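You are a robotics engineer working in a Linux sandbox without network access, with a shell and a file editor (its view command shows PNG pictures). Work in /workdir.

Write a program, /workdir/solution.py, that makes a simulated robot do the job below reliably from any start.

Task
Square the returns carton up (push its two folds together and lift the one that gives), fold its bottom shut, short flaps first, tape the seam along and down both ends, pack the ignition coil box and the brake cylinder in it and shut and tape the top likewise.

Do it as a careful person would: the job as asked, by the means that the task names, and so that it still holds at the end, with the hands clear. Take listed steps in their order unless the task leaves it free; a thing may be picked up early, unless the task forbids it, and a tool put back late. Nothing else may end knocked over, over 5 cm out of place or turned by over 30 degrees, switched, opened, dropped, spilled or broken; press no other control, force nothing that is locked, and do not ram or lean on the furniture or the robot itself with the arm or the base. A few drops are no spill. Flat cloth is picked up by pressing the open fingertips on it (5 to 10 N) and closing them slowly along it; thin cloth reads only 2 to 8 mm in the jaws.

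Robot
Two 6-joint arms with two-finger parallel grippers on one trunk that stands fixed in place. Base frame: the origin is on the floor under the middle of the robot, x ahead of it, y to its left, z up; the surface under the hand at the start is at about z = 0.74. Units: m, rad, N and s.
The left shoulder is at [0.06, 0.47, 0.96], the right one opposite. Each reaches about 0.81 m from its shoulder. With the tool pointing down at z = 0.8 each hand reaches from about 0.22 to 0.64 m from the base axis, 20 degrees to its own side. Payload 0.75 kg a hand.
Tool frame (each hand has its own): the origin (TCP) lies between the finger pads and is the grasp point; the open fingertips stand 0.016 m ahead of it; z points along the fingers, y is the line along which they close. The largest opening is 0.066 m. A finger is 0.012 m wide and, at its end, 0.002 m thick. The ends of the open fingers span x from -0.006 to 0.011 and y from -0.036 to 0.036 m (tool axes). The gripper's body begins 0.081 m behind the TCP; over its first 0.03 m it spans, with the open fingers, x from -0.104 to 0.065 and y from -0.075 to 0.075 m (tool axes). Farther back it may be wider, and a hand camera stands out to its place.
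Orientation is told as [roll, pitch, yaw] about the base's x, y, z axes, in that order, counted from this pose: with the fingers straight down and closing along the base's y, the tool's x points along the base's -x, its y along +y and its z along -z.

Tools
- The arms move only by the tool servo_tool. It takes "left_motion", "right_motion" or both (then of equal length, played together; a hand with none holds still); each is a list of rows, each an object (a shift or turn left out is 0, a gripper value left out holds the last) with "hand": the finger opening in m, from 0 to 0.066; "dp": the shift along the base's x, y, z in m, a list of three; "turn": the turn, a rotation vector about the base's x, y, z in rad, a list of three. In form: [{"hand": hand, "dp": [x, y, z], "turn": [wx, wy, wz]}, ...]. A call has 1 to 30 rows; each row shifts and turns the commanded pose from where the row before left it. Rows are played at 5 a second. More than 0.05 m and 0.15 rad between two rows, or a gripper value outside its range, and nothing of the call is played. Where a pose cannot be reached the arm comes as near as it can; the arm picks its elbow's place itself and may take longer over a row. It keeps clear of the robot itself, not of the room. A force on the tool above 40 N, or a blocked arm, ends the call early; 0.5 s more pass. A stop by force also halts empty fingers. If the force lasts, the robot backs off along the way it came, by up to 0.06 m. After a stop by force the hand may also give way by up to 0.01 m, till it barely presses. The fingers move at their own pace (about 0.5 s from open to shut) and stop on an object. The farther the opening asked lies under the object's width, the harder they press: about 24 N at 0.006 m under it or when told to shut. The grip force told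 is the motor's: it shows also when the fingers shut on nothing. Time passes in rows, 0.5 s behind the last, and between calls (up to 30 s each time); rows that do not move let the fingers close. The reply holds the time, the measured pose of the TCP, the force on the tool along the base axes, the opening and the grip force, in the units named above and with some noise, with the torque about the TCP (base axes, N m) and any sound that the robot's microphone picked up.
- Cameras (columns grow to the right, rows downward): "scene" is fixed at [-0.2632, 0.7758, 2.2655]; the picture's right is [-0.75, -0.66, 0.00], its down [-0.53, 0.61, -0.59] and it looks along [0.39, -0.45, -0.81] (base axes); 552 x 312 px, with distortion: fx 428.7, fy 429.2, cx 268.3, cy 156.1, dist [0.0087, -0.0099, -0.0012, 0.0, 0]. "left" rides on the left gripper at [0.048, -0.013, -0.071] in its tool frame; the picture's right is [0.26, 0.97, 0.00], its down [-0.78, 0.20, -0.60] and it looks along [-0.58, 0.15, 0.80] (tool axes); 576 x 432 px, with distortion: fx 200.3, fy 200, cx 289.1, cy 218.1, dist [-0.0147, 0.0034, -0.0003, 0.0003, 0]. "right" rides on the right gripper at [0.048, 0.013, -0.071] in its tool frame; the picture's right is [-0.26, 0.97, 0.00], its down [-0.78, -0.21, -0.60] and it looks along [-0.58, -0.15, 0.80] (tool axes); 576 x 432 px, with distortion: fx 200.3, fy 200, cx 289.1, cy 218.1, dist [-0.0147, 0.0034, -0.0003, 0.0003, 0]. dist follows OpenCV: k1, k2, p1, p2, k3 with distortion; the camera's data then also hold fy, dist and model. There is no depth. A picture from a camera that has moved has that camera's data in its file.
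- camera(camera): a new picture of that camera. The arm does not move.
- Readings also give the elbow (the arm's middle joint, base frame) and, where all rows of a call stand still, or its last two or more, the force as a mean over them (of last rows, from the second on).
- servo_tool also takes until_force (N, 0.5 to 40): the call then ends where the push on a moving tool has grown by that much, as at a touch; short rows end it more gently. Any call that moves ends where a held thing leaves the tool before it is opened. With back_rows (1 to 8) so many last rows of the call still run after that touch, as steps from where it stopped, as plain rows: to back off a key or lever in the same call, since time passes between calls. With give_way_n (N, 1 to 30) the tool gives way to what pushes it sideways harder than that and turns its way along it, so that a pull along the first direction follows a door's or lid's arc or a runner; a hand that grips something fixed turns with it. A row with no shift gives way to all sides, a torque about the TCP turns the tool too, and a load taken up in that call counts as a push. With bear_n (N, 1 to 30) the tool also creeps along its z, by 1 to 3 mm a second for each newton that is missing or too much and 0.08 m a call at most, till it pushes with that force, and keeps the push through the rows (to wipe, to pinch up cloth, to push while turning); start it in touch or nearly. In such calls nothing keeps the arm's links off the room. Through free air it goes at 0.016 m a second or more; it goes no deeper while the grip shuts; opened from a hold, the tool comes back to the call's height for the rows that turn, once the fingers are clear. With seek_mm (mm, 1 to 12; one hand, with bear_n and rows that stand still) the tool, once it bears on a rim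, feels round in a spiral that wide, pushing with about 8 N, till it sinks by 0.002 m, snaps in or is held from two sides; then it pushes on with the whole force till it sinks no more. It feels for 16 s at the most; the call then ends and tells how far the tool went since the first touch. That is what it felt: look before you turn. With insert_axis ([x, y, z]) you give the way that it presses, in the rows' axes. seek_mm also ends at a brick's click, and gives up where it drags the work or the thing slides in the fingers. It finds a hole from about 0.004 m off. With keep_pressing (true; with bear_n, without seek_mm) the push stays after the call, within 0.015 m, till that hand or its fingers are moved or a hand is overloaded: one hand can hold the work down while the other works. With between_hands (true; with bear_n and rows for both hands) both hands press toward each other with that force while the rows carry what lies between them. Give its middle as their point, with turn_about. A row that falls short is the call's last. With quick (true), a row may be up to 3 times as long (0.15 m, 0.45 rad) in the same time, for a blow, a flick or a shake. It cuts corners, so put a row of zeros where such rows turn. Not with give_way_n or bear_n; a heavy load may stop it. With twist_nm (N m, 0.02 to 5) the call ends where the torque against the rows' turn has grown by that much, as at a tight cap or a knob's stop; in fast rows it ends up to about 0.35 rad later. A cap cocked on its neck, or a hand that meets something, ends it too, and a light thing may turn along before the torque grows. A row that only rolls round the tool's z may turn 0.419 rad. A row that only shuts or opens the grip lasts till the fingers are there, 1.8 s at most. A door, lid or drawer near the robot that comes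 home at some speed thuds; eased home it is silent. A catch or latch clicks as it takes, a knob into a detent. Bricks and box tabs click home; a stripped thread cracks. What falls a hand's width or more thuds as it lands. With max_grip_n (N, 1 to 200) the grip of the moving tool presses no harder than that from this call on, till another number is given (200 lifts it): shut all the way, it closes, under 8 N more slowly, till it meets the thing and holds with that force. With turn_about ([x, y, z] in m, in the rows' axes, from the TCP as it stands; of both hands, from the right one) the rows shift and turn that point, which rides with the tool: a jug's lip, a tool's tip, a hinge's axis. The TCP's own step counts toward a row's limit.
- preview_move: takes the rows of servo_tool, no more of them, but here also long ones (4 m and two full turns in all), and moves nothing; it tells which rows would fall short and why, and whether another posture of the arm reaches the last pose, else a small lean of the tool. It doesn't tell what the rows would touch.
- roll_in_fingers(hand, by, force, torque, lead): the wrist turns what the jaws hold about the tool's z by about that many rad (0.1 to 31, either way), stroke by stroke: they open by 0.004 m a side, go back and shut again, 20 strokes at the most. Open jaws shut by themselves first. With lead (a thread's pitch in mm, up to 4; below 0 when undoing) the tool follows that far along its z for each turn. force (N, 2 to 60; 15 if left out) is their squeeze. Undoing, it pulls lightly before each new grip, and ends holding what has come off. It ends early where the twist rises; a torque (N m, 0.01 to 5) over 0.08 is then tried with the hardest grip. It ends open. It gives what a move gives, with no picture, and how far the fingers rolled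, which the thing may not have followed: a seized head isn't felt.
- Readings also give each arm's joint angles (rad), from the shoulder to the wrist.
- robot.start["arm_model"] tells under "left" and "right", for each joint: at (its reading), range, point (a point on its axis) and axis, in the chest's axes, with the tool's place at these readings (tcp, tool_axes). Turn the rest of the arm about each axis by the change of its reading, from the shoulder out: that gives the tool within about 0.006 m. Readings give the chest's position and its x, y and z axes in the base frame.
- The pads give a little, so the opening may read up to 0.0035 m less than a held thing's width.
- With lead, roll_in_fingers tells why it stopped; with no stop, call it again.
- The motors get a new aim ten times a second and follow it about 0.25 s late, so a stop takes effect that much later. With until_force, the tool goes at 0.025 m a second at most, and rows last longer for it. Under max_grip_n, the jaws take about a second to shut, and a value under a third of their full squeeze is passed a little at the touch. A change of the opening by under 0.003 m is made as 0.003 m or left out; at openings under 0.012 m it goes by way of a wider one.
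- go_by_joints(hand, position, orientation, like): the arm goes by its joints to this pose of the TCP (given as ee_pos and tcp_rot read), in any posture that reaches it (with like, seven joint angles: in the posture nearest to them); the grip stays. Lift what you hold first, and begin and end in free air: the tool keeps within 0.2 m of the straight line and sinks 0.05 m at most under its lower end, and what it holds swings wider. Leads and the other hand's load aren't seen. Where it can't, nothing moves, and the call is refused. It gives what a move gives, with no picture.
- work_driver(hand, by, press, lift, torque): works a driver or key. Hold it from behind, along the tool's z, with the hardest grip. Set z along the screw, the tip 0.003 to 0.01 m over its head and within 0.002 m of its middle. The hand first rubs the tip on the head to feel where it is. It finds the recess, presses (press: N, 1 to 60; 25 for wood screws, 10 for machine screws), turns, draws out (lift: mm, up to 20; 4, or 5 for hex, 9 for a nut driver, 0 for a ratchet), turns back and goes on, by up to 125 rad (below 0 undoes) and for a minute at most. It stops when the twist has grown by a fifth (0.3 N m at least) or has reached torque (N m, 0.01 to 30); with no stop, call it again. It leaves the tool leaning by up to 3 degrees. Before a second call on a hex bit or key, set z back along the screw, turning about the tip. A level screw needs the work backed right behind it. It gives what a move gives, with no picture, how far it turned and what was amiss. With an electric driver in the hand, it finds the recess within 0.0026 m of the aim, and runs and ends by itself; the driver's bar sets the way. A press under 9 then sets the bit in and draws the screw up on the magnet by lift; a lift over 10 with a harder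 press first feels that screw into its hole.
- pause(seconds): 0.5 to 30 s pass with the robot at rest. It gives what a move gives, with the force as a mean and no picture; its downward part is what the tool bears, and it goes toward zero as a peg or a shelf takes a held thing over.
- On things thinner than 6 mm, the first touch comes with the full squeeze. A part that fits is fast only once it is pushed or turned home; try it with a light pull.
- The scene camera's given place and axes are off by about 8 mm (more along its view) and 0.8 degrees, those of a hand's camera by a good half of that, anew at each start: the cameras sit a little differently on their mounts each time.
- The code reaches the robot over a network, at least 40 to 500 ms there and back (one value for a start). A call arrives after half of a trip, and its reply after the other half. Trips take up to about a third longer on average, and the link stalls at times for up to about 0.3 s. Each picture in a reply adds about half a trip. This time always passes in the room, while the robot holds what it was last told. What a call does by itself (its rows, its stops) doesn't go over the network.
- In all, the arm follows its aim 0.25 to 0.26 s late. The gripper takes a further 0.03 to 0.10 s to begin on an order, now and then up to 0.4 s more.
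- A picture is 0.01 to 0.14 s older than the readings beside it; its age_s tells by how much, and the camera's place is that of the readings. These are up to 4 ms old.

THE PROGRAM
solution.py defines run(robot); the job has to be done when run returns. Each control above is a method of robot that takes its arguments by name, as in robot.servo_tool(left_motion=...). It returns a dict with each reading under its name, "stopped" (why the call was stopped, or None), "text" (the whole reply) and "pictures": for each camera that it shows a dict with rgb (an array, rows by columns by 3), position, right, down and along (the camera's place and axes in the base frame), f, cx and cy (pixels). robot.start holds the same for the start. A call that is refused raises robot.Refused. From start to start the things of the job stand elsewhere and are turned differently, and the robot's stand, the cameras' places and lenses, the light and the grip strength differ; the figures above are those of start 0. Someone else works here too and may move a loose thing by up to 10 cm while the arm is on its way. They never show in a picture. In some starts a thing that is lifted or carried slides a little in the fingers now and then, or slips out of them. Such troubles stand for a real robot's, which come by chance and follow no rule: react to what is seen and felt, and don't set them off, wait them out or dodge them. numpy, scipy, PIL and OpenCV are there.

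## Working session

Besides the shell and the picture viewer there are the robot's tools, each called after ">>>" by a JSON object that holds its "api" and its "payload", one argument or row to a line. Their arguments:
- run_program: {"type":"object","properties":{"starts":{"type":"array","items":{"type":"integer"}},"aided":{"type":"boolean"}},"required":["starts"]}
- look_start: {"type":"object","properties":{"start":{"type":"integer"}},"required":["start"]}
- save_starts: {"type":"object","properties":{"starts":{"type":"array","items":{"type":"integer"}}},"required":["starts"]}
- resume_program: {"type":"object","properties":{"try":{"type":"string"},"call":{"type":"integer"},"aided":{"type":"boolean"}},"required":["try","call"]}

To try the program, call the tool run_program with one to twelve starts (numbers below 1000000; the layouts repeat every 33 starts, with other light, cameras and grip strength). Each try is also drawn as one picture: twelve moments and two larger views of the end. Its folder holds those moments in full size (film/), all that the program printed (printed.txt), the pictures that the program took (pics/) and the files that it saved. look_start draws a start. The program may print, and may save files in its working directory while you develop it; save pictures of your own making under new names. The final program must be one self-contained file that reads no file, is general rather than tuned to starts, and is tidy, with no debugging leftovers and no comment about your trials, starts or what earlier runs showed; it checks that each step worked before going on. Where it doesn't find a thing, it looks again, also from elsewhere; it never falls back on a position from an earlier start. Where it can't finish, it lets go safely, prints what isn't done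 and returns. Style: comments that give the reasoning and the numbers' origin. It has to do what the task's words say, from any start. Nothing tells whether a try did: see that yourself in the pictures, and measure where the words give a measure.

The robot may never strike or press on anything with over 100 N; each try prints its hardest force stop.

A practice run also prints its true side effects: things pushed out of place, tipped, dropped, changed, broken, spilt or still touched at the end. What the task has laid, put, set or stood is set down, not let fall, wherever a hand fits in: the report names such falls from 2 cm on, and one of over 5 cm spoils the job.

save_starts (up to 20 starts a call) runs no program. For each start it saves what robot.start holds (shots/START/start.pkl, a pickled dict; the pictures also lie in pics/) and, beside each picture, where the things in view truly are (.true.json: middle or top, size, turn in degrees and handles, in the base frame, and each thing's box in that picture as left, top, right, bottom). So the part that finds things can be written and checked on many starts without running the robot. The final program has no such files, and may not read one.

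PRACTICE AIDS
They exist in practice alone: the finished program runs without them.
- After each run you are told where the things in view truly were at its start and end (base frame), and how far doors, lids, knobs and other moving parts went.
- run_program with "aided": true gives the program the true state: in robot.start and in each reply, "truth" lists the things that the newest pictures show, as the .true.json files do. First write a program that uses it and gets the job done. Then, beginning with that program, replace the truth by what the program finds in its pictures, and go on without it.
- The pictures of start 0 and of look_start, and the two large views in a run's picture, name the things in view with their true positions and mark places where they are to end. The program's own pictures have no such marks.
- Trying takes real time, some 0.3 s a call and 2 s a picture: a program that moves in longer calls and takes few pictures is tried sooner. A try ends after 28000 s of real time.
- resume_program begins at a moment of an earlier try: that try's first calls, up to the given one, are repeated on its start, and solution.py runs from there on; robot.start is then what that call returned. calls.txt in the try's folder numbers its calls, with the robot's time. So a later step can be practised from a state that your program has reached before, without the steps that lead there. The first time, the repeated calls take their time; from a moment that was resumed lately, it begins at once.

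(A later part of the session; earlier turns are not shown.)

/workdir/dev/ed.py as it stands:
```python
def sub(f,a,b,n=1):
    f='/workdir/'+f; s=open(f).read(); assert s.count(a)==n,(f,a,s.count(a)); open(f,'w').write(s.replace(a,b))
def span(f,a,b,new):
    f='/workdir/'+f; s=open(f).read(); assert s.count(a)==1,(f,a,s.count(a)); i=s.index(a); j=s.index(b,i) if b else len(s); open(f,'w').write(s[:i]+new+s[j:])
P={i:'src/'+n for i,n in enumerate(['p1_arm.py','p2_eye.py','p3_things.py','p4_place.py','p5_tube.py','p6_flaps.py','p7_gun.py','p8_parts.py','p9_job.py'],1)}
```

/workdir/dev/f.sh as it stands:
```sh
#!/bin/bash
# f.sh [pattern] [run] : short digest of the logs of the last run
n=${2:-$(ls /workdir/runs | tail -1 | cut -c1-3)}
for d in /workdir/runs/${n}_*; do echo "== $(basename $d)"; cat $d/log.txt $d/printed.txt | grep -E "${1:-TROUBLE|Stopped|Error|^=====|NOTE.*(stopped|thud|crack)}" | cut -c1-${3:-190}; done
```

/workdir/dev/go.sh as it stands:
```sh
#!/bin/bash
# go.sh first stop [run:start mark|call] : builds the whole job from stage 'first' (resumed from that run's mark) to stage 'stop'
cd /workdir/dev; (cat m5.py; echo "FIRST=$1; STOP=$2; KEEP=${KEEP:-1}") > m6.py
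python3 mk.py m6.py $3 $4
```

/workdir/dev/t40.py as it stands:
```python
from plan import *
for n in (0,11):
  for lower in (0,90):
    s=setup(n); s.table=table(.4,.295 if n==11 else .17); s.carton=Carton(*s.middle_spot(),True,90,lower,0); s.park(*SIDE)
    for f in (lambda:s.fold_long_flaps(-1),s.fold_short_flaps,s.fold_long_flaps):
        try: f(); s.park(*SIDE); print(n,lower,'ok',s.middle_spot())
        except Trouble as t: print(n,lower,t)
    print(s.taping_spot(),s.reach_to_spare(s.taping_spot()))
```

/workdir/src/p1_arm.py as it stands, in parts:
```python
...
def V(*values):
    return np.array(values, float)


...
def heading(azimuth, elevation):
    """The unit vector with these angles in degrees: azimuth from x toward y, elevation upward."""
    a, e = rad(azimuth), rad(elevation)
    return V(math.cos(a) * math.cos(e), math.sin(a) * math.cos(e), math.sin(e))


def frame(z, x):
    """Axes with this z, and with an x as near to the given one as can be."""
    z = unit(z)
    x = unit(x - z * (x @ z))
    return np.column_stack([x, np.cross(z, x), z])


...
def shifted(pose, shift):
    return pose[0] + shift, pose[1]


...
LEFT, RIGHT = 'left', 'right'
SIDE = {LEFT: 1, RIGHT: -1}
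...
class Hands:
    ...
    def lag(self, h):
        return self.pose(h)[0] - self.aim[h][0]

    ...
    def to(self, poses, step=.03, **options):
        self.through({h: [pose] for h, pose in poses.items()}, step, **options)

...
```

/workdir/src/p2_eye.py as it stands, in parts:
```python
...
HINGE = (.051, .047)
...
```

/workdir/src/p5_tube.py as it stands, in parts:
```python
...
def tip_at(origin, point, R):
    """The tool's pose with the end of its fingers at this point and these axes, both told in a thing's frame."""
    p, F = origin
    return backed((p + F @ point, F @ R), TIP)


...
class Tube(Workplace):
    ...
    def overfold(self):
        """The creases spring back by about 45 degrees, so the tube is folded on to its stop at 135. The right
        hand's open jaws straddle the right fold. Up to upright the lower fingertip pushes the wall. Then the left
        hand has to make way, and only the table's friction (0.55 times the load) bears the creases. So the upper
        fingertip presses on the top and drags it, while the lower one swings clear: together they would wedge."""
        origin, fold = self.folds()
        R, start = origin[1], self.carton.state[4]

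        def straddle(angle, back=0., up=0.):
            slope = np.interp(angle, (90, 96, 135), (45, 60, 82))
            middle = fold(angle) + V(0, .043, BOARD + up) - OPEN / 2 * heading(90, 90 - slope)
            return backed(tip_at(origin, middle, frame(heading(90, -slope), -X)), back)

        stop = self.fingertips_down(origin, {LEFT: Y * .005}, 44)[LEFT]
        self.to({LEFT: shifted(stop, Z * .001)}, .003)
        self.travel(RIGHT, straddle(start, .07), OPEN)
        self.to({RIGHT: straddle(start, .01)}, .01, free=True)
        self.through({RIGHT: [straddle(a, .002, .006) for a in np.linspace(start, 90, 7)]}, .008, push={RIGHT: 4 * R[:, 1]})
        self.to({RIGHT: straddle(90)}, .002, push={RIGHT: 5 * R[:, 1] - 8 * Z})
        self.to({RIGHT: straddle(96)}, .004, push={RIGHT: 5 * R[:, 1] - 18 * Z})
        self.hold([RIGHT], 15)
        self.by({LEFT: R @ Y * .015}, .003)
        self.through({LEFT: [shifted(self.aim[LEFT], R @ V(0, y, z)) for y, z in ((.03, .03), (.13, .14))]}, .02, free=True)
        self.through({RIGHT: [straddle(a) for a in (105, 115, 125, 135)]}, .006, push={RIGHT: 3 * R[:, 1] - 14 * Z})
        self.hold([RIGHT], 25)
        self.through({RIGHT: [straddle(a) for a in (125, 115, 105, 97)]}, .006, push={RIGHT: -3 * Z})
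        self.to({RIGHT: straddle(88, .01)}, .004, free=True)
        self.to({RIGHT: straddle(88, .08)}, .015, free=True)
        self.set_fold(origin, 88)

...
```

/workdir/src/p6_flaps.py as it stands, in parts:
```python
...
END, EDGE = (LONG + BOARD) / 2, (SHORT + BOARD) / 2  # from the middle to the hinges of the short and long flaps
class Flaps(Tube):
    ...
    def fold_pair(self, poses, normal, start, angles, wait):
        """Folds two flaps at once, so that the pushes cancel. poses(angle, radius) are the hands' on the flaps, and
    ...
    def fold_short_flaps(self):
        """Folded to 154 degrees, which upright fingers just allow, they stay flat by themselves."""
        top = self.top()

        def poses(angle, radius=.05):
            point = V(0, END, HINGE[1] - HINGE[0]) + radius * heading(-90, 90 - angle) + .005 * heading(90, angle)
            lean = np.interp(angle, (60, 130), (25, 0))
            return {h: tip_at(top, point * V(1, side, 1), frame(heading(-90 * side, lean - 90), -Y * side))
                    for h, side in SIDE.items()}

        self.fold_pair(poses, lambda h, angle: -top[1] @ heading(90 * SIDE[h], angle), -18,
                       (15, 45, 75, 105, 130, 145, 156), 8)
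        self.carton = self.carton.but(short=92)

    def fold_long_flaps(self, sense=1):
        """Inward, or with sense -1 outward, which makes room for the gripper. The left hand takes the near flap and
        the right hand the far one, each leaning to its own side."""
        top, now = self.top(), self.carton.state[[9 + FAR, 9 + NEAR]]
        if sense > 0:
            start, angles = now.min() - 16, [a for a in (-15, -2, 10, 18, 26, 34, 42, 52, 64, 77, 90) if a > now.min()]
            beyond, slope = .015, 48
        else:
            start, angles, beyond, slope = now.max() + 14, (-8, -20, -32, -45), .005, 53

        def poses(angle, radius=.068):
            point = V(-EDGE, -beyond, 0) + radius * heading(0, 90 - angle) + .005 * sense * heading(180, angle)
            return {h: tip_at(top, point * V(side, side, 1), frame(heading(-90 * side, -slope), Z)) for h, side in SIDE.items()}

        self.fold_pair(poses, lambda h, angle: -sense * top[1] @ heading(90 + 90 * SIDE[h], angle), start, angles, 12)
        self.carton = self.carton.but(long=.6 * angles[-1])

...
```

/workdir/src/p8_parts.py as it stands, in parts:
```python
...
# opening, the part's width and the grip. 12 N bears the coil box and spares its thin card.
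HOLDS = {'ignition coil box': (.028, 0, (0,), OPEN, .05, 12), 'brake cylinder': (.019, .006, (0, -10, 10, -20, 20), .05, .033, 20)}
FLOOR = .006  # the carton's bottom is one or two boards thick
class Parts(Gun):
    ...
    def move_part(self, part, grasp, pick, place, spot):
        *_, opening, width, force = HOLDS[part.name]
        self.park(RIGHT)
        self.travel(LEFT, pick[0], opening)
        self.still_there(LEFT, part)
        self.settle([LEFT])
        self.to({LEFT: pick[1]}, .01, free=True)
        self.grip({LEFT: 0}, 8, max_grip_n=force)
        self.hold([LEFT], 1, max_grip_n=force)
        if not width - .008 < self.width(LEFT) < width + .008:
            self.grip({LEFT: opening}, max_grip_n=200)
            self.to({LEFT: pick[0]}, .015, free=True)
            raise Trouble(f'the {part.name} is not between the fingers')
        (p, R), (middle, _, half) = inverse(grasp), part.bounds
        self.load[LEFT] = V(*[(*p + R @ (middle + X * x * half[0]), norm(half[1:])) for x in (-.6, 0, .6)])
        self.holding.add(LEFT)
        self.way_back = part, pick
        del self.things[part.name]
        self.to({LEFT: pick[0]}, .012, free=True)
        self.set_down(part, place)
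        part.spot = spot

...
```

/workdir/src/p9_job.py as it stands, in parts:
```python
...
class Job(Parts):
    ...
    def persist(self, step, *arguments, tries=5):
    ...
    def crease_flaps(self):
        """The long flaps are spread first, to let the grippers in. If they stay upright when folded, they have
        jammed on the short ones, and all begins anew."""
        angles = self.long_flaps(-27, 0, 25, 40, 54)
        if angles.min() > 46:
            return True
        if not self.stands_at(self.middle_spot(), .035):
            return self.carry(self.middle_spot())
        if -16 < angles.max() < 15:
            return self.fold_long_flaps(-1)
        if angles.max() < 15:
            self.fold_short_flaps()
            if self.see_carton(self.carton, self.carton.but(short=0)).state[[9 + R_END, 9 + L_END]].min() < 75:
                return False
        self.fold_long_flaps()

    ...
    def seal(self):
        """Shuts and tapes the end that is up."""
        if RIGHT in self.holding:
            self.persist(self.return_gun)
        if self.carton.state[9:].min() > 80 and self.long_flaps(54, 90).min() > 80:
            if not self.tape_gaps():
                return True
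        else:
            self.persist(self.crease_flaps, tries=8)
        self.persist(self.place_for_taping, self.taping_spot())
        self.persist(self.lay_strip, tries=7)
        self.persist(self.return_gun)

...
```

>>> {"api": "run_program", "payload": {
  "starts": [1,2,3,4,5,7],
  "aided": true
}}

```text
start 1: the program ran to its end; ended at 657 s after 293 calls; force stops 0; side effects: none; picture: runs/093_start1/film.png
truly, at the start (base frame, m): returns carton middle [0.323, -0.015, 0.742], turned -65.0 degrees; ignition coil box middle [0.54, 0.191, 0.767], turned -119.0 degrees; returns carton inside top [0.283, -0.034, 0.828], turned -65.0 degrees; brake cylinder middle [0.342, 0.187, 0.763], turned -175.0 degrees; returns carton back wall middle [0.396, -0.169, 0.752], turned to 178.0 degrees (shut 90.0, open 0.0); returns carton back bottom flap middle [0.311, -0.209, 0.752], turned to 0.0 degrees (shut 90.0, open 0.0); returns carton front bottom flap middle [0.238, -0.055, 0.742], turned to 0.0 degrees (shut 90.0, open 0.0); returns carton back top flap middle [0.481, -0.128, 0.752], turned to 0.0 degrees (shut 90.0, open 0.0); returns carton left wall middle [0.308, 0.017, 0.749], turned to 2.0 degrees (shut 90.0, open 0.0); returns carton left bottom flap middle [0.227, -0.022, 0.749], turned to 0.0 degrees (shut 90.0, open 0.0); returns carton front top flap middle [0.408, 0.025, 0.742], turned to 0.0 degrees (shut 90.0, open 0.0); returns carton left top flap middle [0.389, 0.055, 0.749], turned to 0.0 degrees (shut 90.0, open 0.0); carton leaflet middle [0.687, -0.186, 0.873], turned -98.0 degrees
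truly, at the end (base frame, m): returns carton middle [0.283, 0.022, 0.876], turned -31.0 degrees; ignition coil box middle [0.54, 0.191, 0.767], turned -119.0 degrees; brake cylinder middle [0.504, 0.34, 0.763], turned -179.0 degrees; returns carton left bottom flap middle [0.26, 0.119, 0.966], turned to 1.3 degrees (shut 90.0, open 0.0); returns carton back bottom flap middle [0.452, 0.106, 0.966], turned to -24.9 degrees (shut 90.0, open 0.0); returns carton left wall middle [0.259, 0.12, 0.876], turned to 53.3 degrees (shut 90.0, open 0.0); returns carton back wall middle [0.442, 0.091, 0.876], turned to 126.7 degrees (shut 90.0, open 0.0); red tape gun middle [0.458, -0.67, 0.769], turned 10.0 degrees; returns carton left top flap middle [0.259, 0.12, 0.787], turned to -0.0 degrees (shut 90.0, open 0.0); returns carton front bottom flap middle [0.273, 0.006, 0.966], turned to -26.0 degrees (shut 90.0, open 0.0); returns carton right bottom flap middle [0.464, -0.001, 0.966], turned to 9.1 degrees (shut 90.0, open 0.0)
truly, parts that move: returns carton back wall turns from 90 (shut) to 0 (open) degrees: 178 at the start, 45 to 178 on the way, 126.7 at the end; returns carton back bottom flap turns from 90 (shut) to 0 (open) degrees: 0 at the start, -51.5 to 0 on the way, -24.9 at the end; returns carton front bottom flap turns from 90 (shut) to 0 (open) degrees: 0 at the start, -47.9 to 0.1 on the way, -26 at the end; returns carton back top flap turns from 90 (shut) to 0 (open) degrees: 0 at the start, -3.1 to 1.2 on the way, 1.1 at the end; returns carton left wall turns from 90 (shut) to 0 (open) degrees: 2 at the start, 2 to 135 on the way, 53.3 at the end; returns carton left bottom flap turns from 90 (shut) to 0 (open) degrees: 0 at the start, 0 to 8.4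 on the way, 1.3 at the end; returns carton front top flap turns from 90 (shut) to 0 (open) degrees: 0 at the start, -1.7 to 0.7 on the way, 0.4 at the end; returns carton left top flap turns from 90 (shut) to 0 (open) degrees: 0 at the start, 0 to 0 on the way, -0 at the end
Stopped, since the right hand cannot reach [ 0.51 -0.04  0.91]. Not done: shutting and taping the bottom, turning it upright, spreading the top flaps, packing the brake cylinder, packing the ignition coil box, shutting and taping the top

start 2: the program ran to its end; ended at 865 s after 342 calls; force stops 0; side effects: none; picture: runs/093_start2/film.png
truly, at the start (base frame, m): ignition coil box middle [0.499, 0.161, 0.767], turned -40.0 degrees; returns carton inside top [0.268, -0.162, 0.828], turned -71.0 degrees; brake cylinder middle [0.626, 0.211, 0.763], turned 146.0 degrees; returns carton front top flap middle [0.399, -0.117, 0.742], turned to 0.0 degrees (shut 90.0, open 0.0); returns carton left top flap middle [0.384, -0.085, 0.749], turned to 0.0 degrees (shut 90.0, open 0.0); returns carton left wall middle [0.299, -0.115, 0.749], turned to 2.0 degrees (shut 90.0, open 0.0); returns carton back top flap middle [0.454, -0.278, 0.752], turned to 0.0 degrees (shut 90.0, open 0.0); returns carton back wall middle [0.365, -0.308, 0.752], turned to 178.0 degrees (shut 90.0, open 0.0); returns carton front bottom flap middle [0.221, -0.178, 0.742], turned to 0.0 degrees (shut 90.0, open 0.0); returns carton left bottom flap middle [0.214, -0.144, 0.749], turned to 0.0 degrees (shut 90.0, open 0.0); returns carton back bottom flap middle [0.277, -0.339, 0.752], turned to 0.0 degrees (shut 90.0, open 0.0); carton leaflet middle [0.65, -0.244, 0.873], turned -77.0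 degrees
truly, at the end (base frame, m): returns carton middle [0.275, -0.009, 0.876], turned -38.0 degrees; ignition coil box middle [0.482, 0.264, 0.767], turned 91.0 degrees; returns carton inside top [0.329, 0.06, 0.921], turned -38.0 degrees; brake cylinder middle [0.626, 0.211, 0.763], turned 146.0 degrees; returns carton left bottom flap middle [0.265, 0.086, 0.966], turned to 1.4 degrees (shut 90.0, open 0.0); returns carton right bottom flap middle [0.454, -0.064, 0.966], turned to 1.4 degrees (shut 90.0, open 0.0); returns carton back bottom flap middle [0.458, 0.049, 0.964], turned to -32.3 degrees (shut 90.0, open 0.0); returns carton left wall middle [0.265, 0.087, 0.876], turned to 50.6 degrees (shut 90.0, open 0.0); returns carton right wall middle [0.454, -0.065, 0.876], turned to 50.6 degrees (shut 90.0, open 0.0); returns carton front bottom flap middle [0.263, -0.024, 0.966], turned to -26.9 degrees (shut 90.0, open 0.0); carton leaflet middle [0.669, -0.245, 0.873], turned -81.0 degrees
truly, parts that move: returns carton front top flap turns from 90 (shut) to 0 (open) degrees: 0 at the start, -3.9 to 0.4 on the way, 0.1 at the end; returns carton left top flap turns from 90 (shut) to 0 (open) degrees: 0 at the start, 0 to 0 on the way, 0 at the end; returns carton left wall turns from 90 (shut) to 0 (open) degrees: 2 at the start, 2 to 135 on the way, 50.6 at the end; returns carton back top flap turns from 90 (shut) to 0 (open) degrees: 0 at the start, -1.1 to 1.4 on the way, 1.4 at the end; returns carton back wall turns from 90 (shut) to 0 (open) degrees: 178 at the start, 45 to 178 on the way, 129.4 at the end; returns carton front bottom flap turns from 90 (shut) to 0 (open) degrees: 0 at the start, -49.1 to 0 on the way, -26.9 at the end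; returns carton left bottom flap turns from 90 (shut) to 0 (open) degrees: 0 at the start, 0 to 13.4 on the way, 1.4 at the end; returns carton back bottom flap turns from 90 (shut) to 0 (open) degrees: 0 at the start, -57.8 to 0 on the way, -32.3 at the end
Stopped, since the right hand cannot reach [ 0.49 -0.1   0.91]. Not done: shutting and taping the bottom, turning it upright, spreading the top flaps, packing the brake cylinder, packing the ignition coil box, shutting and taping the top

start 3: the program ran to its end; ended at 676 s after 290 calls; force stops 0; side effects: none; picture: runs/093_start3/film.png
truly, at the start (base frame, m): ignition coil box middle [0.704, 0.193, 0.767], turned -130.0 degrees; returns carton inside top [0.321, -0.162, 0.828], turned -94.0 degrees; brake cylinder middle [0.317, 0.132, 0.763], turned -172.0 degrees; returns carton left wall middle [0.368, -0.13, 0.749], turned to 2.0 degrees (shut 90.0, open 0.0); returns carton back wall middle [0.353, -0.335, 0.752], turned to 178.0 degrees (shut 90.0, open 0.0); returns carton front bottom flap middle [0.272, -0.159, 0.742], turned to 0.0 degrees (shut 90.0, open 0.0); returns carton left bottom flap middle [0.278, -0.124, 0.749], turned to 0.0 degrees (shut 90.0, open 0.0); returns carton back bottom flap middle [0.26, -0.328, 0.752], turned to 0.0 degrees (shut 90.0, open 0.0); returns carton front top flap middle [0.459, -0.172, 0.742], turned to 0.0 degrees (shut 90.0, open 0.0); returns carton left top flap middle [0.458, -0.137, 0.749], turned to 0.0 degrees (shut 90.0, open 0.0); returns carton back top flap middle [0.447, -0.342, 0.752], turned to 0.0 degrees (shut 90.0, open 0.0); carton leaflet middle [0.726, -0.273, 0.873], turned -89.0 degrees
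truly, at the end (base frame, m): returns carton middle [0.273, -0.017, 0.876], turned -40.0 degrees; ignition coil box middle [0.704, 0.193, 0.767], turned -130.0 degrees; brake cylinder middle [0.495, 0.244, 0.763], turned -164.0 degrees; returns carton left bottom flap middle [0.265, 0.083, 0.966], turned to 1.4 degrees (shut 90.0, open 0.0); returns carton right bottom flap middle [0.447, -0.068, 0.966], turned to 9.6 degrees (shut 90.0, open 0.0); returns carton left wall middle [0.265, 0.084, 0.876], turned to 53.8 degrees (shut 90.0, open 0.0); returns carton back bottom flap middle [0.453, 0.04, 0.966], turned to -25.7 degrees (shut 90.0, open 0.0); returns carton front bottom flap middle [0.261, -0.031, 0.966], turned to -25.7 degrees (shut 90.0, open 0.0); returns carton right wall middle [0.449, -0.075, 0.876], turned to 53.8 degrees (shut 90.0, open 0.0)
truly, parts that move: returns carton left wall turns from 90 (shut) to 0 (open) degrees: 2 at the start, 2 to 135 on the way, 53.8 at the end; returns carton back wall turns from 90 (shut) to 0 (open) degrees: 178 at the start, 45 to 178 on the way, 126.2 at the end; returns carton front bottom flap turns from 90 (shut) to 0 (open) degrees: 0 at the start, -47.3 to 0 on the way, -25.7 at the end; returns carton left bottom flap turns from 90 (shut) to 0 (open) degrees: 0 at the start, 0 to 11.2 on the way, 1.4 at the end; returns carton back bottom flap turns from 90 (shut) to 0 (open) degrees: 0 at the start, -49.5 to 0 on the way, -25.7 at the end; returns carton front top flap turns from 90 (shut) to 0 (open) degrees: 0 at the start, -1.6 to 0.4 on the way, 0.2 at the end; returns carton left top flap turns from 90 (shut) to 0 (open) degrees: 0 at the start, 0 to 0 on the way, 0 at the end; returns carton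 back top flap turns from 90 (shut) to 0 (open) degrees: 0 at the start, -2.4 to 1.1 on the way, 0.5 at the end
Stopped, since the right hand cannot reach [ 0.5  -0.11  0.91]. Not done: shutting and taping the bottom, turning it upright, spreading the top flaps, packing the brake cylinder, packing the ignition coil box, shutting and taping the top

start 4: the program ran to its end; ended at 779 s after 351 calls; force stops 1, the hardest at 40 N; side effects: none; picture: runs/093_start4/film.png
truly, at the start (base frame, m): ignition coil box middle [0.608, 0.241, 0.767], turned 120.0 degrees; returns carton inside top [0.372, -0.168, 0.828], turned -111.0 degrees; brake cylinder middle [0.375, 0.157, 0.763], turned 0.0 degrees; returns carton left bottom flap middle [0.342, -0.119, 0.749], turned to 0.0 degrees (shut 90.0, open 0.0); returns carton front bottom flap middle [0.326, -0.151, 0.742], turned to 0.0 degrees (shut 90.0, open 0.0); returns carton left wall middle [0.426, -0.151, 0.749], turned to 2.0 degrees (shut 90.0, open 0.0); returns carton back bottom flap middle [0.266, -0.31, 0.752], turned to 0.0 degrees (shut 90.0, open 0.0); returns carton back wall middle [0.353, -0.343, 0.752], turned to 178.0 degrees (shut 90.0, open 0.0); returns carton left top flap middle [0.51, -0.183, 0.749], turned to 0.0 degrees (shut 90.0, open 0.0); returns carton front top flap middle [0.501, -0.218, 0.742], turned to 0.0 degrees (shut 90.0, open 0.0); returns carton back top flap middle [0.441, -0.376, 0.752], turned to 0.0 degrees (shut 90.0, open 0.0)
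truly, at the end (base frame, m): returns carton middle [0.271, 0.001, 0.876], turned -38.0 degrees; ignition coil box middle [0.608, 0.241, 0.767], turned 120.0 degrees; returns carton inside top [0.324, 0.07, 0.921], turned -38.0 degrees; brake cylinder middle [0.479, 0.265, 0.755], turned 90.0 degrees; returns carton left bottom flap middle [0.255, 0.112, 0.966], turned to 1.4 degrees (shut 90.0, open 0.0); returns carton back bottom flap middle [0.44, 0.088, 0.966], turned to -25.5 degrees (shut 90.0, open 0.0); returns carton left wall middle [0.254, 0.113, 0.876], turned to 61.7 degrees (shut 90.0, open 0.0); returns carton right bottom flap middle [0.443, -0.032, 0.966], turned to 7.8 degrees (shut 90.0, open 0.0); returns carton back wall middle [0.429, 0.074, 0.876], turned to 118.3 degrees (shut 90.0, open 0.0); returns carton front bottom flap middle [0.26, -0.013, 0.966], turned to -24.6 degrees (shut 90.0, open 0.0); returns carton left top flap middle [0.254, 0.113, 0.787], turned to 0.0 degrees (shut 90.0, open 0.0); returns carton right wall middle [0.446, -0.038, 0.876], turned to 61.7 degrees (shut 90.0, open 0.0)
truly, parts that move: returns carton left bottom flap turns from 90 (shut) to 0 (open) degrees: 0 at the start, 0 to 14.4 on the way, 1.4 at the end; returns carton front bottom flap turns from 90 (shut) to 0 (open) degrees: 0 at the start, -45.3 to 0.1 on the way, -24.6 at the end; returns carton left wall turns from 90 (shut) to 0 (open) degrees: 2 at the start, 2 to 135 on the way, 61.7 at the end; returns carton back bottom flap turns from 90 (shut) to 0 (open) degrees: 0 at the start, -48.8 to 0 on the way, -25.5 at the end; returns carton back wall turns from 90 (shut) to 0 (open) degrees: 178 at the start, 45 to 178 on the way, 118.3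 at the end; returns carton left top flap turns from 90 (shut) to 0 (open) degrees: 0 at the start, 0 to 0 on the way, 0 at the end; returns carton front top flap turns from 90 (shut) to 0 (open) degrees: 0 at the start, -1.4 to 0.6 on the way, 0.6 at the end; returns carton back top flap turns from 90 (shut) to 0 (open) degrees: 0 at the start, -2.1 to 0.7 on the way, -0.5 at the end
Stopped, since the right hand cannot reach [ 0.5  -0.08  0.91]. Not done: shutting and taping the bottom, turning it upright, spreading the top flaps, packing the brake cylinder, packing the ignition coil box, shutting and taping the top

start 5: the program ran to its end; ended at 699 s after 301 calls; force stops 0; side effects: none; picture: runs/093_start5/film.png
truly, at the start (base frame, m): returns carton middle [0.324, -0.128, 0.742], turned -95.0 degrees; ignition coil box middle [0.553, 0.152, 0.767], turned -76.0 degrees; returns carton inside top [0.28, -0.124, 0.828], turned -95.0 degrees; brake cylinder middle [0.297, 0.09, 0.763], turned -83.0 degrees; returns carton left wall middle [0.327, -0.093, 0.749], turned to 2.0 degrees (shut 90.0, open 0.0); returns carton front top flap middle [0.418, -0.136, 0.742], turned to 0.0 degrees (shut 90.0, open 0.0); returns carton back top flap middle [0.403, -0.306, 0.752], turned to 0.0 degrees (shut 90.0, open 0.0); returns carton left top flap middle [0.417, -0.101, 0.749], turned to 0.0 degrees (shut 90.0, open 0.0); returns carton back wall middle [0.309, -0.297, 0.752], turned to 178.0 degrees (shut 90.0, open 0.0); returns carton left bottom flap middle [0.238, -0.085, 0.749], turned to 0.0 degrees (shut 90.0, open 0.0); returns carton right top flap middle [0.396, -0.34, 0.745], turned to -0.0 degrees (shut 90.0, open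 0.0); returns carton right wall middle [0.306, -0.333, 0.745], turned to 2.0 degrees (shut 90.0, open 0.0); returns carton front bottom flap middle [0.231, -0.12, 0.742], turned to 0.0 degrees (shut 90.0, open 0.0); returns carton back bottom flap middle [0.216, -0.289, 0.752], turned to 0.0 degrees (shut 90.0, open 0.0); returns carton right bottom flap middle [0.217, -0.324, 0.745], turned to -0.0 degrees (shut 90.0, open 0.0); carton leaflet middle [0.695, -0.247, 0.873], turned -90.0 degrees
truly, at the end (base frame, m): returns carton middle [0.283, -0.013, 0.876], turned -36.0 degrees; ignition coil box middle [0.553, 0.152, 0.767], turned -76.0 degrees; brake cylinder middle [0.662, 0.238, 0.763], turned -1.0 degrees; returns carton left bottom flap middle [0.268, 0.086, 0.966], turned to 1.4 degrees (shut 90.0, open 0.0); returns carton back bottom flap middle [0.458, 0.058, 0.966], turned to -26.0 degrees (shut 90.0, open 0.0); returns carton left wall middle [0.267, 0.087, 0.876], turned to 53.8 degrees (shut 90.0, open 0.0); returns carton right bottom flap middle [0.46, -0.051, 0.966], turned to 9.3 degrees (shut 90.0, open 0.0); returns carton front bottom flap middle [0.272, -0.028, 0.966], turned to -26.1 degrees (shut 90.0, open 0.0); returns carton right wall middle [0.463, -0.058, 0.876], turned to 53.8 degrees (shut 90.0, open 0.0); returns carton back wall middle [0.447, 0.042, 0.876], turned to 126.2 degrees (shut 90.0, open 0.0)
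truly, parts that move: returns carton left wall turns from 90 (shut) to 0 (open) degrees: 2 at the start, 2 to 135 on the way, 53.8 at the end; returns carton front top flap turns from 90 (shut) to 0 (open) degrees: 0 at the start, -0.6 to 1.9 on the way, -0.1 at the end; returns carton back top flap turns from 90 (shut) to 0 (open) degrees: 0 at the start, -4.3 to 1.1 on the way, 1.1 at the end; returns carton left top flap turns from 90 (shut) to 0 (open) degrees: 0 at the start, -0.6 to 0 on the way, -0.6 at the end; returns carton back wall turns from 90 (shut) to 0 (open) degrees: 178 at the start, 45 to 178 on the way, 126.2 at the end; returns carton left bottom flap turns from 90 (shut) to 0 (open) degrees: 0 at the start, 0 to 9.7 on the way, 1.4 at the end; returns carton right top flap turns from 90 (shut) to 0 (open) degrees: -0 at the start, -0.1 to -0 on the way, -0.1 at the end; returns carton right wall turns from 90 (shut) to 0 (open) degrees: 2 at the start, 2 to 135 on the way, 53.8 at the end
Stopped, since the right hand cannot reach [ 0.51 -0.09  0.91]. Not done: shutting and taping the bottom, turning it upright, spreading the top flaps, packing the brake cylinder, packing the ignition coil box, shutting and taping the top

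start 7: the program ran to its end; ended at 712 s after 311 calls; force stops 1, the hardest at 40 N; side effects: none; picture: runs/093_start7/film.png
truly, at the start (base frame, m): ignition coil box middle [0.473, 0.193, 0.767], turned -48.0 degrees; returns carton inside top [0.354, -0.112, 0.828], turned -108.0 degrees; brake cylinder middle [0.341, 0.281, 0.763], turned -71.0 degrees; returns carton left bottom flap middle [0.322, -0.065, 0.749], turned to 0.0 degrees (shut 90.0, open 0.0); returns carton front bottom flap middle [0.307, -0.097, 0.742], turned to 0.0 degrees (shut 90.0, open 0.0); returns carton left wall middle [0.407, -0.092, 0.749], turned to 2.0 degrees (shut 90.0, open 0.0); returns carton back bottom flap middle [0.255, -0.258, 0.752], turned to 0.0 degrees (shut 90.0, open 0.0); returns carton back wall middle [0.344, -0.287, 0.752], turned to 178.0 degrees (shut 90.0, open 0.0); returns carton left top flap middle [0.493, -0.12, 0.749], turned to 0.0 degrees (shut 90.0, open 0.0); returns carton front top flap middle [0.486, -0.155, 0.742], turned to 0.0 degrees (shut 90.0, open 0.0); returns carton back top flap middle [0.434, -0.316, 0.752], turned to 0.0 degrees (shut 90.0, open 0.0)
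truly, at the end (base frame, m): returns carton middle [0.282, 0.017, 0.876], turned -34.0 degrees; ignition coil box middle [0.518, 0.336, 0.767], turned -1.0 degrees; brake cylinder middle [0.501, 0.238, 0.763], turned 29.0 degrees; returns carton left bottom flap middle [0.262, 0.119, 0.966], turned to 1.3 degrees (shut 90.0, open 0.0); returns carton back bottom flap middle [0.451, 0.101, 0.966], turned to -25.0 degrees (shut 90.0, open 0.0); returns carton left wall middle [0.261, 0.12, 0.876], turned to 56.9 degrees (shut 90.0, open 0.0); returns carton back wall middle [0.441, 0.086, 0.876], turned to 123.1 degrees (shut 90.0, open 0.0); returns carton left top flap middle [0.261, 0.12, 0.787], turned to 0.0 degrees (shut 90.0, open 0.0); returns carton front bottom flap middle [0.272, 0.002, 0.967], turned to -24.0 degrees (shut 90.0, open 0.0); returns carton right bottom flap middle [0.46, -0.013, 0.966], turned to 6.8 degrees (shut 90.0, open 0.0)
truly, parts that move: returns carton left bottom flap turns from 90 (shut) to 0 (open) degrees: 0 at the start, 0 to 13.5 on the way, 1.3 at the end; returns carton front bottom flap turns from 90 (shut) to 0 (open) degrees: 0 at the start, -44.7 to 0 on the way, -24 at the end; returns carton left wall turns from 90 (shut) to 0 (open) degrees: 2 at the start, 2 to 135 on the way, 56.9 at the end; returns carton back bottom flap turns from 90 (shut) to 0 (open) degrees: 0 at the start, -50.2 to 0 on the way, -25 at the end; returns carton back wall turns from 90 (shut) to 0 (open) degrees: 178 at the start, 45 to 178 on the way, 123.1 at the end; returns carton left top flap turns from 90 (shut) to 0 (open) degrees: 0 at the start, 0 to 0 on the way, 0 at the end; returns carton front top flap turns from 90 (shut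) to 0 (open) degrees: 0 at the start, -1.5 to 0.4 on the way, 0.4 at the end; returns carton back top flap turns from 90 (shut) to 0 (open) degrees: 0 at the start, -1.4 to 1.6 on the way, -0.1 at the end
Stopped, since the right hand cannot reach [ 0.51 -0.04  0.91]. Not done: shutting and taping the bottom, turning it upright, spreading the top flaps, packing the brake cylinder, packing the ignition coil box, shutting and taping the top
```

```bash
cd /workdir/runs; grep -E 'overfold' 093_start2/loud.txt | cut -c1-105 | sed 's/square_up>overfold//' | tail -14; grep -E 'fold_long_flaps' 093_start5/loud.txt | cut -c1-175 | sed 's/fold_long_flaps>fold_pair//'; echo; grep -E 'fold_long_flaps' 092_start0/loud.txt | cut -c1-195 | sed 's/fold_long_flaps>fold_pair//' | sed -n '13,20p'; cd ../dev; ./f.sh 'NOTE.*stopped' 093 170
```

```text
#205  L(360,48,754) e0,1,0 F-5,5,4 w0 l(362,-46,783) W25.9 b:l0,r0,f0,b0 t:l0,r0,f0,b0
#206 overfold>travel R(345,-403,860) e-1,0,0 F1,0,2 w66 l(362,-46,783) W25.9 b:l0,r0,f0,b0 t:l0,r0,f0,b0
#207  R(347,-359,818) e-1,1,0 F2,-1,3 w66 l(362,-46,783) W25.9 b:l0,r0,f0,b0 t:l0,r0,f0
#208  R(353,-202,914) e0,0,1 F-4,-5,2 w66 l(365,32,830) W87.7 b:l0,r0,f0,b0 t:l0,r0,f0,
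#209  R(353,-200,907) e0,0,1 F-1,-4,12 w66 l(365,33,829) W87.9 b:l0,r0,f0,b0 t:l0,r0,f0
#210  R(353,-181,915) e-1,4,1 F-2,-3,14 w66 l(365,44,829) W95.4 b:l0,r0,f0,b0 t:l0,r0,f
#211  R(353,-181,915) e0,4,0 F-2,-1,15 w66 l(365,44,828) W95.4 b:l0,r0,f0,b0 t:l0,r0,f0
#212  L(361,62,754) e0,0,1 F6,-5,-7 w0 l(365,44,828) W95.4 b:l0,r0,f0,b0 t:l0,r0,f0,b0
#213  L(365,192,894) e0,0,0 F7,-4,-4 w0 l(365,44,828) W95.5 b:l0,r0,f0,b0 t:l0,r0,f0,b0
#214  R(358,-82,880) e2,-1,1 F-5,-9,16 w66 l(368,88,802) W135 b:l0,r0,f0,b0 t:l0,r0,f0,
#215  R(358,-82,880) e1,-1,0 F-4,-8,16 w66 l(369,88,802) W135 b:l0,r0,f0,b0 t:l0,r0,f0,
#216  R(354,-182,913) e0,0,-1 F5,4,-1 w66 l(362,31,826) W103.6 b:l0,r0,f0,b0 t:l0,r0,f0
#217  R(353,-215,913) e1,-1,0 F3,2,-1 w66 l(362,15,829) W92.6 b:l0,r0,f0,b0 t:l0,r0,f0,
#218  R(352,-262,962) e1,1,0 F2,1,-4 w66 l(362,15,829) W92.5 b:l0,r0,f0,b0 t:l0,r0,f0,b
#218  L(278,3,1004) e0,1,-1 F1,0,2 w0 R(406,-6,1005) e0,-1,1 F-1,-2,2 w0 c(342,-3,876) y0.9 W88.5 b:l0,r0,f0,b0 t:l0,r0,f0,b0
#219  L(252,4,1008) e2,2,0 F8,-8,1 w0 R(431,-2,1006) e-2,2,-2 F-10,-7,-2 w0 c(345,-1,876) y15.3 W72.2 b:l0,r0,f-10,b-10 t:l0,r0,f0,b0
#220  L(243,5,1006) e7,3,0 F10,-7,1 w0 R(442,0,1004) e-5,4,-1 F-13,-6,-1 w0 c(346,0,876) y15.5 W71 b:l0,r0,f-16,b-17 t:l0,r0,f0,b0
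#221  L(231,5,1001) e8,4,1 F11,-8,3 w0 R(452,4,1002) e-8,8,2 F-13,-5,3 w0 c(345,0,876) y15.7 W71 b:l0,r0,f-27,b-27 t:l0,r0,f0,b0
#222  L(212,5,988) e2,4,-3 F7,-5,5 w0 R(469,0,983) e-4,4,-9 F-12,-6,3 w0 c(344,0,876) y15.5 W71 b:l0,r0,f-46,b-48 t:l0,r0,f0,b0
#224  L(210,5,988) e0,4,-4 F7,-4,2 w0 R(472,-2,982) e-1,1,-10 F-8,-3,3 w0 c(344,0,876) y15.5 W71 b:l0,r0,f-48,b-51 t:l0,r0,f0,b0
#225  L(239,2,1007) e1,0,1 F-4,7,-2 w0 R(445,-5,1006) e0,-1,-1 F10,9,1 w0 c(344,-2,876) y15.7 W73.2 b:l0,r0,f-26,b-28 t:l0,r0,f1,b0
#226  L(237,62,1085) e-1,0,-1 F0,0,-4 w0 R(448,-66,1088) e2,-1,2 F4,3,-1 w0 c(344,-2,876) y15.7 W73.2 b:l0,r0,f-26,b-28 t:l0,r0,f1,b0

#352  L(295,5,994) e-2,0,0 F7,-8,0 w0 R(400,17,993) e1,-1,-1 F-8,-7,-2 w0 c(345,3,876) y-7.1 W88.2 b:l93,r95,f53,b53 t:l-1,r0,f0,b2
#353  L(297,26,1093) e1,1,-2 F-1,-1,-4 w0 R(400,-5,1094) e1,-3,0 F0,1,-4 w0 c(345,3,876) y-7.1 W88.2 b:l93,r95,f53,b53 t:l-1,r0,f0,b2
#539  L(280,-6,922) e0,0,1 F0,-1,4 w0 R(412,10,923) e2,1,2 F3,1,4 w0 c(340,-2,792) y-0.5 W90.4 b:l93,r94,f90,b90 t:l-1,r0,f0,b1
#540  L(256,-3,923) e3,2,-2 F9,-9,-1 w0 R(433,11,923) e-3,2,-2 F-14,-8,-2 w0 c(344,-1,792) y0.7 W90.4 b:l93,r94,f90,b90 t:l-1,r0,f-12,b-12
#541  L(244,-2,921) e5,3,-2 F9,-10,0 w0 R(444,12,920) e-6,4,-3 F-14,-9,2 w0 c(344,1,792) y0.7 W90.4 b:l93,r94,f90,b90 t:l-1,r0,f-20,b-20
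#542  L(231,-2,915) e5,4,-2 F9,-9,1 w0 R(458,12,913) e-6,4,-4 F-15,-8,3 w0 c(343,1,792) y0.5 W90.4 b:l93,r94,f90,b90 t:l-1,r0,f-30,b-29
#543  L(219,-1,907) e5,5,-1 F9,-8,3 w0 R(471,11,903) e-5,3,-5 F-12,-6,5 w0 c(342,1,792) y0.2 W90.4 b:l93,r94,f90,b90 t:l-1,r0,f-46,b-43
#545  L(217,0,906) e3,6,-2 F6,-4,2 w0 R(472,11,901) e-4,2,-7 F-9,-3,4 w0 c(342,1,792) y0.0 W90.4 b:l92,r93,f90,b90 t:l-1,r0,f-48,b-44
== 093_start1
== 093_start2
== 093_start3
== 093_start4
  NOTE #82 ['stopped in row 3 (left hand): the held thing left the tool'] w 4,0
  NOTE #303 ['stopped in row 2 (right hand): the force on the tool passed its limit at 40 N'] w 0,0
== 093_start5
== 093_start7
  NOTE #262 ['stopped in row 2 (right hand): the force on the tool passed its limit at 40 N'] w 0,0
```

```bash
cd /workdir/runs; grep -E 'fold_short_flaps|fold [0-9]' 092_start0/loud.txt | cut -c1-165 | sed 's/fold_short_flaps>fold_pair//; s/ w0//g; s/ t:.*//' | awk '/^#/{print} /fold/{print}' | grep '^#' | head -27; sed -n '/^#7[5-9] /,/^#8[3] /p' 093_start4/loud.txt | cut -c1-130 | tail -6
```

```text
#297  L(341,151,984) e1,2,1 F2,0,3 R(345,-148,983) e0,1,1 F2,0,4 c(338,-2,876) y0.7 W88.2 b:l0,r0,f0,b0
#298  L(345,126,985) e4,5,-1 F-5,11,-1 R(349,-124,985) e4,-3,-1 F-6,-11,0 c(338,-1,876) y0.7 W88.2 b:l16,r16,f0,b0
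#299  L(344,101,968) e4,4,-7 F-5,11,0 R(350,-103,971) e6,-6,-4 F-4,-11,1 c(338,-1,876) y0.7 W88.2 b:l49,r45,f0,b0
#300  L(345,87,949) e4,6,-6 F-5,10,2 R(351,-87,949) e7,-7,-5 F-4,-11,3 c(338,-1,876) y0.7 W88.2 b:l79,r78,f0,b0
#301  L(347,80,927) e6,5,-3 F-3,8,3 R(360,-83,942) e16,-8,13 F-6,-13,16 c(344,1,876) y2.1 W89 b:l109,r89,f0,b1
#302  L(345,83,911) e4,2,1 F-3,5,4 R(366,-91,937) e22,-11,28 F-9,-15,28 c(344,1,876) y2.1 W89.2 b:l129,r99,f0,b-1
#303  L(341,89,901) e0,-1,1 F5,-11,2 R(365,-93,936) e21,-4,36 F6,10,36 c(344,1,876) y2.1 W89.2 b:l141,r103,f0,b0
#304  L(338,90,900) e0,0,0 F-4,4,0 R(365,-94,938) e0,0,0 F-4,-3,3 c(342,2,876) y2.1 W88.5 b:l142,r101,f0,b-1
#319  L(341,157,984) e1,0,2 F2,0,4 R(356,-141,983) e1,-1,1 F0,1,4 c(344,6,876) y2.1 W87.7 b:l86,r56,f0,b-1
#320  L(338,124,985) e-3,-5,-1 F-6,7,-2 R(349,-106,986) e-5,7,0 F-6,-6,-2 c(344,6,876) y2.1 W87.7 b:l86,r56,f0,b-1
#321  L(339,103,972) e-3,-2,-3 F-4,5,0 R(350,-86,974) e-3,3,-2 F-5,-5,-1 c(344,6,876) y2.1 W87.7 b:l86,r56,f0,b-1
#322  L(342,88,950) e-2,-1,-5 F-5,6,-2 R(351,-72,953) e0,0,-2 F-6,-7,0 c(344,8,876) y1.9 W87.7 b:l85,r76,f0,b-1
#323  L(344,85,927) e0,2,-2 F-5,7,1 R(352,-67,930) e1,0,0 F-7,-8,2 c(344,8,876) y2.1 W87.7 b:l108,r105,f0,b-1
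#324  L(344,89,910) e0,1,0 F-5,6,2 R(352,-73,913) e1,-1,4 F-5,-7,4 c(344,8,876) y2.1 W87.7 b:l130,r129,f0,b-1
#325  L(341,95,900) e-2,-3,0 F6,-11,0 R(349,-79,902) e-2,2,3 F6,12,3 c(344,8,876) y2.1 W87.7 b:l141,r143,f0,b-1
#326  L(341,104,895) e-2,-2,1 F6,-12,1 R(351,-88,896) e-1,0,1 F6,13,1 c(344,8,876) y2.1 W87.7 b:l152,r156,f0,b-1
#328  L(340,105,895) e-3,-1,1 F3,-8,0 R(351,-89,897) e-1,0,2 F5,8,1 c(344,8,876) y2.1 W87.7 b:l153,r157,f0,b-1
#329  L(344,93,963) e1,-1,-1 F7,-7,0 R(354,-78,966) e2,1,1 F7,8,0 c(344,8,876) y2.1 W87.7 b:l100,r100,f0,b-1
#330  L(342,115,1065) e0,0,1 F0,0,-4 R(353,-98,1062) e0,0,-2 F0,0,-4 c(344,8,876) y2.1 W87.7 b:l100,r100,f0,b-1
#658  L(346,154,899) e1,1,-1 F1,-1,4 R(347,-144,900) e1,0,1 F1,0,2 c(342,1,792) y0.0 W90.4 b:l90,r90,f90,b90
#659  L(350,128,902) e4,3,-1 F-6,10,2 R(352,-120,901) e5,-4,-2 F-6,-10,1 c(342,1,792) y0.0 W90.4 b:l90,r90,f90,b90
#660  L(350,106,889) e4,5,-3 F-4,10,3 R(352,-98,888) e6,-6,-4 F-3,-10,2 c(342,1,792) y0.0 W90.4 b:l90,r90,f90,b90
#661  L(350,90,868) e5,5,-4 F-4,9,5 R(352,-83,866) e6,-7,-6 F-5,-9,4 c(342,1,792) y0.0 W90.4 b:l90,r90,f90,b90
#662  L(350,84,844) e4,4,-3 F-4,8,6 R(351,-75,842) e4,-5,-4 F-4,-7,5 c(342,1,792) y0.0 W90.4 b:l90,r90,f90,b90
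#663  L(349,88,825) e3,3,-1 F-4,5,5 R(349,-78,824) e3,-2,-2 F-4,-6,4 c(342,1,792) y0.0 W90.4 b:l90,r90,f90,b90
#664  L(345,92,815) e-1,-1,-2 F5,-10,0 R(346,-82,818) e0,3,1 F6,10,0 c(342,1,792) y0.0 W90.4 b:l90,r90,f90,b90
#665  L(344,100,811) e-2,-2,0 F5,-12,-2 R(344,-90,812) e-2,2,1 F6,10,-1 c(342,1,792) y0.0 W90.4 b:l90,r90,f90,b90
#80 move_aside>move_part L(381,153,766) e-2,2,-3 F-4,4,2 w38 i(608,241,767)y120 b(375,157,763)y-1
#81 move_aside>move_part L(381,153,766) e-2,2,-3 F-4,4,2 w38 i(608,241,767)y120 b(375,157,763)y-1
  NOTE #82 ['stopped in row 3 (left hand): the held thing left the tool'] w 4,0
#82 move_aside>move_part L(383,151,798) e0,0,0 F-2,3,0 w4 i(608,241,767)y120 b(376,155,763)y-1
!! TROUBLE clear_table a move was cut short (stopped in row 3 (left hand): the held thing left the tool; the commanded pose is now
#83 retreat>retreat L(383,150,799) e0,0,0 F-1,1,-5 w5 l(426,-151,749) W2 b:l0,f0,b0 t:l0,b0
```

```bash
cd /workdir/runs; for d in 092_* 093_*; do grep -E '>move_part L.* w3[0-9] ' $d/loud.txt | awk -v d=$d '{k=$3; if(k!=p && !(s&&NR<s+3)){print d,$1,$3,$4,$6,$8; s=NR}; p=k}' | head -2; done | cut -c1-100; grep -h -A2 '^calib' 093_start4/log.txt | head -2 | cut -c1-20;  grep -h model 093_start4/log.txt 092_start3/log.txt | head -30 | cut -c1-110 | awk 'NR%8==1'
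```

```text
092_start0 #102 L(409,248,768) e-1,1,-1 w32 b(408,245,763)y81
092_start0 #576 L(488,266,772) e1,1,3 w31 b(489,262,763)y-80
092_start1 #83 L(335,185,769) e-2,1,0 w32 b(342,186,763)y-175
092_start3 #82 L(319,133,768) e0,0,0 w37 b(318,132,763)y-172
092_start3 #100 L(321,132,855) e-1,0,-4 w32 b(316,131,848)y-171
092_start4 #80 L(383,152,768) e0,0,0 w36 b(375,156,763)y0
092_start4 #100 L(381,150,856) e-1,0,-3 w32 b(376,154,851)y-1
092_start5 #84 L(294,91,770) e0,-2,1 w32 b(298,90,763)y-83
092_start7 #124 L(338,287,766) e-4,3,-3 w38 b(338,280,763)y-69
093_start1 #80 L(337,185,768) e0,1,-1 w38 b(342,186,763)y-176
093_start3 #84 L(319,131,769) e-3,0,0 w32 b(318,131,763)y-172
093_start4 #80 L(381,153,766) e-2,2,-3 w38 b(375,157,763)y-1
093_start4 #132 L(458,98,855) e-3,0,-4 w36 b(455,108,839)y143
093_start5 #80 L(295,91,769) e0,-3,0 w38 b(298,89,763)y-83
093_start7 #108 L(341,287,768) e-1,3,-1 w32 b(340,281,763)y-70
calib [(36, 36), (28
  leaflet foot [ 0.6
   model  c(386,-269,747) y-21.4 W2.2 [0 0 0 0 0 0 0 0] | true l(426,-151,749) W2 b:l0,f0,b0 t:l0,f0,b0
   model  c(341,0,876) y15.4 W105.7 [  0   0   1   0 -25   0 -26  -2] | true c(334,5,876) y16.0 W73.7 b:l0,r0,
   model  c(409,12,780) y11.9 W24.8 [ 0 -1  0  1  0  1  0  0] | true l(378,120,789) W25.2 b:l-1,f1,b0 t:l-1,f1
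```

```bash
cd /workdir/dev; python3 - <<'E'
from ed import *
span(P[9],'        """The long flaps are spread first','        angles =','''        """Long flaps that stay upright have jammed on the short ones, which are then folded anew."""
''')
sub(P[9],"""        if -16 < angles.max() < 15:
            return self.fold_long_flaps(-1)
""","")
sub(P[9],"self.persist(self.crease_flaps, tries=8)","self.persist(self.crease_flaps, tries=6)")
span(P[6],"        if sense > 0:\n            start, angles = now.min()","        self.fold_pair(poses, lambda h, angle: -sense",'''        if sense > 0:
            start, angles = now.min() - 16, [a for a in (-15, -2, 10, 18, 26, 34, 42, 52, 64, 77, 90) if a > now.min()]
        else:
            start, angles = now.max() + 14, (-8, -20, -32, -45)

        def poses(angle, radius=.068):
            point = V(-EDGE, -.015, 0) + radius * heading(0, 90 - angle) + .005 * sense * heading(180, angle)
            return {h: tip_at(top, point * V(side, side, 1), frame(heading(-90 * side, -48 if sense > 0 else -57), Z))
                    for h, side in SIDE.items()}

''')
span(P[6],'        """Folded to 154 degrees','        self.fold_pair(poses, lambda h, angle: -top','''        """Folded to 154 degrees, which upright fingers just allow, they stay flat by themselves. The grippers'
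        bodies, 0.1 m behind the tips, pass between the long flaps with only 10 mm to spare, so a hand whose tip
        has slid sideways leans back toward the middle."""
        top = self.top()

        def poses(angle, radius=.05):
            point = V(0, END, HINGE[1] - HINGE[0]) + radius * heading(-90, 90 - angle) + .005 * heading(90, angle)
            lean = np.interp(angle, (60, 130), (25, 0))
            slid = {h: np.clip(self.lag(h) @ top[1][:, 0], -.012, .012) for h in SIDE}
            return {h: tip_at(top, point * V(1, side, 1), frame(heading(-90 * side, lean - 90) + X * slid[h] / .1, -Y * side))
                    for h, side in SIDE.items()}

''')
sub(P[8],"(.019, .006, (0, -10, 10, -20, 20)","(.019, .002, (0, -10, 10, -20, 20)")
sub(P[8],"""        self.to({LEFT: pick[1]}, .01, free=True)
""","""        self.to({LEFT: shifted(pick[1], Z * .003)}, .01, free=True)
        self.to({LEFT: pick[1]}, .003, free=True)
""")
sub(P[5],"push={RIGHT: 5 * R[:, 1] - 18 * Z})","push={RIGHT: 4 * R[:, 1] - 17 * Z})")
E
sed -i 's/for f in (lambda:s.fold_long_flaps(-1),s.fold_short_flaps,s.fold_long_flaps):/for f in (lambda:s.fold_long_flaps(-1),s.fold_short_flaps,s.fold_long_flaps)[lower==0:]:/' t40.py; Q=1 python3 t40.py | grep -v fold; ./go.sh 0 99; python3 dry.py 400 | grep -E 'TROUBLE|Error|calls|Stopped'
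```

```text
0 0 ok [0.335 0.    0.   ]
0 0 ok [0.335 0.    0.   ]
[ 0.32 -0.21  6.  ] 0.023306703809478302
0 90 ok [0.335 0.    0.   ]
0 90 ok [0.335 0.    0.   ]
0 90 ok [0.335 0.    0.   ]
[ 0.395 -0.19   6.   ] 0.029774581788715615
11 0 ok [0.375 0.    0.   ]
11 0 ok [0.375 0.    0.   ]
[ 0.395 -0.19  12.   ] 0.011682948994433118
11 90 ok [0.375 0.    0.   ]
11 90 ok [0.375 0.    0.   ]
11 90 ok [0.375 0.    0.   ]
[ 0.395 -0.19   3.   ] 0.02600734154105
 739 calls
```

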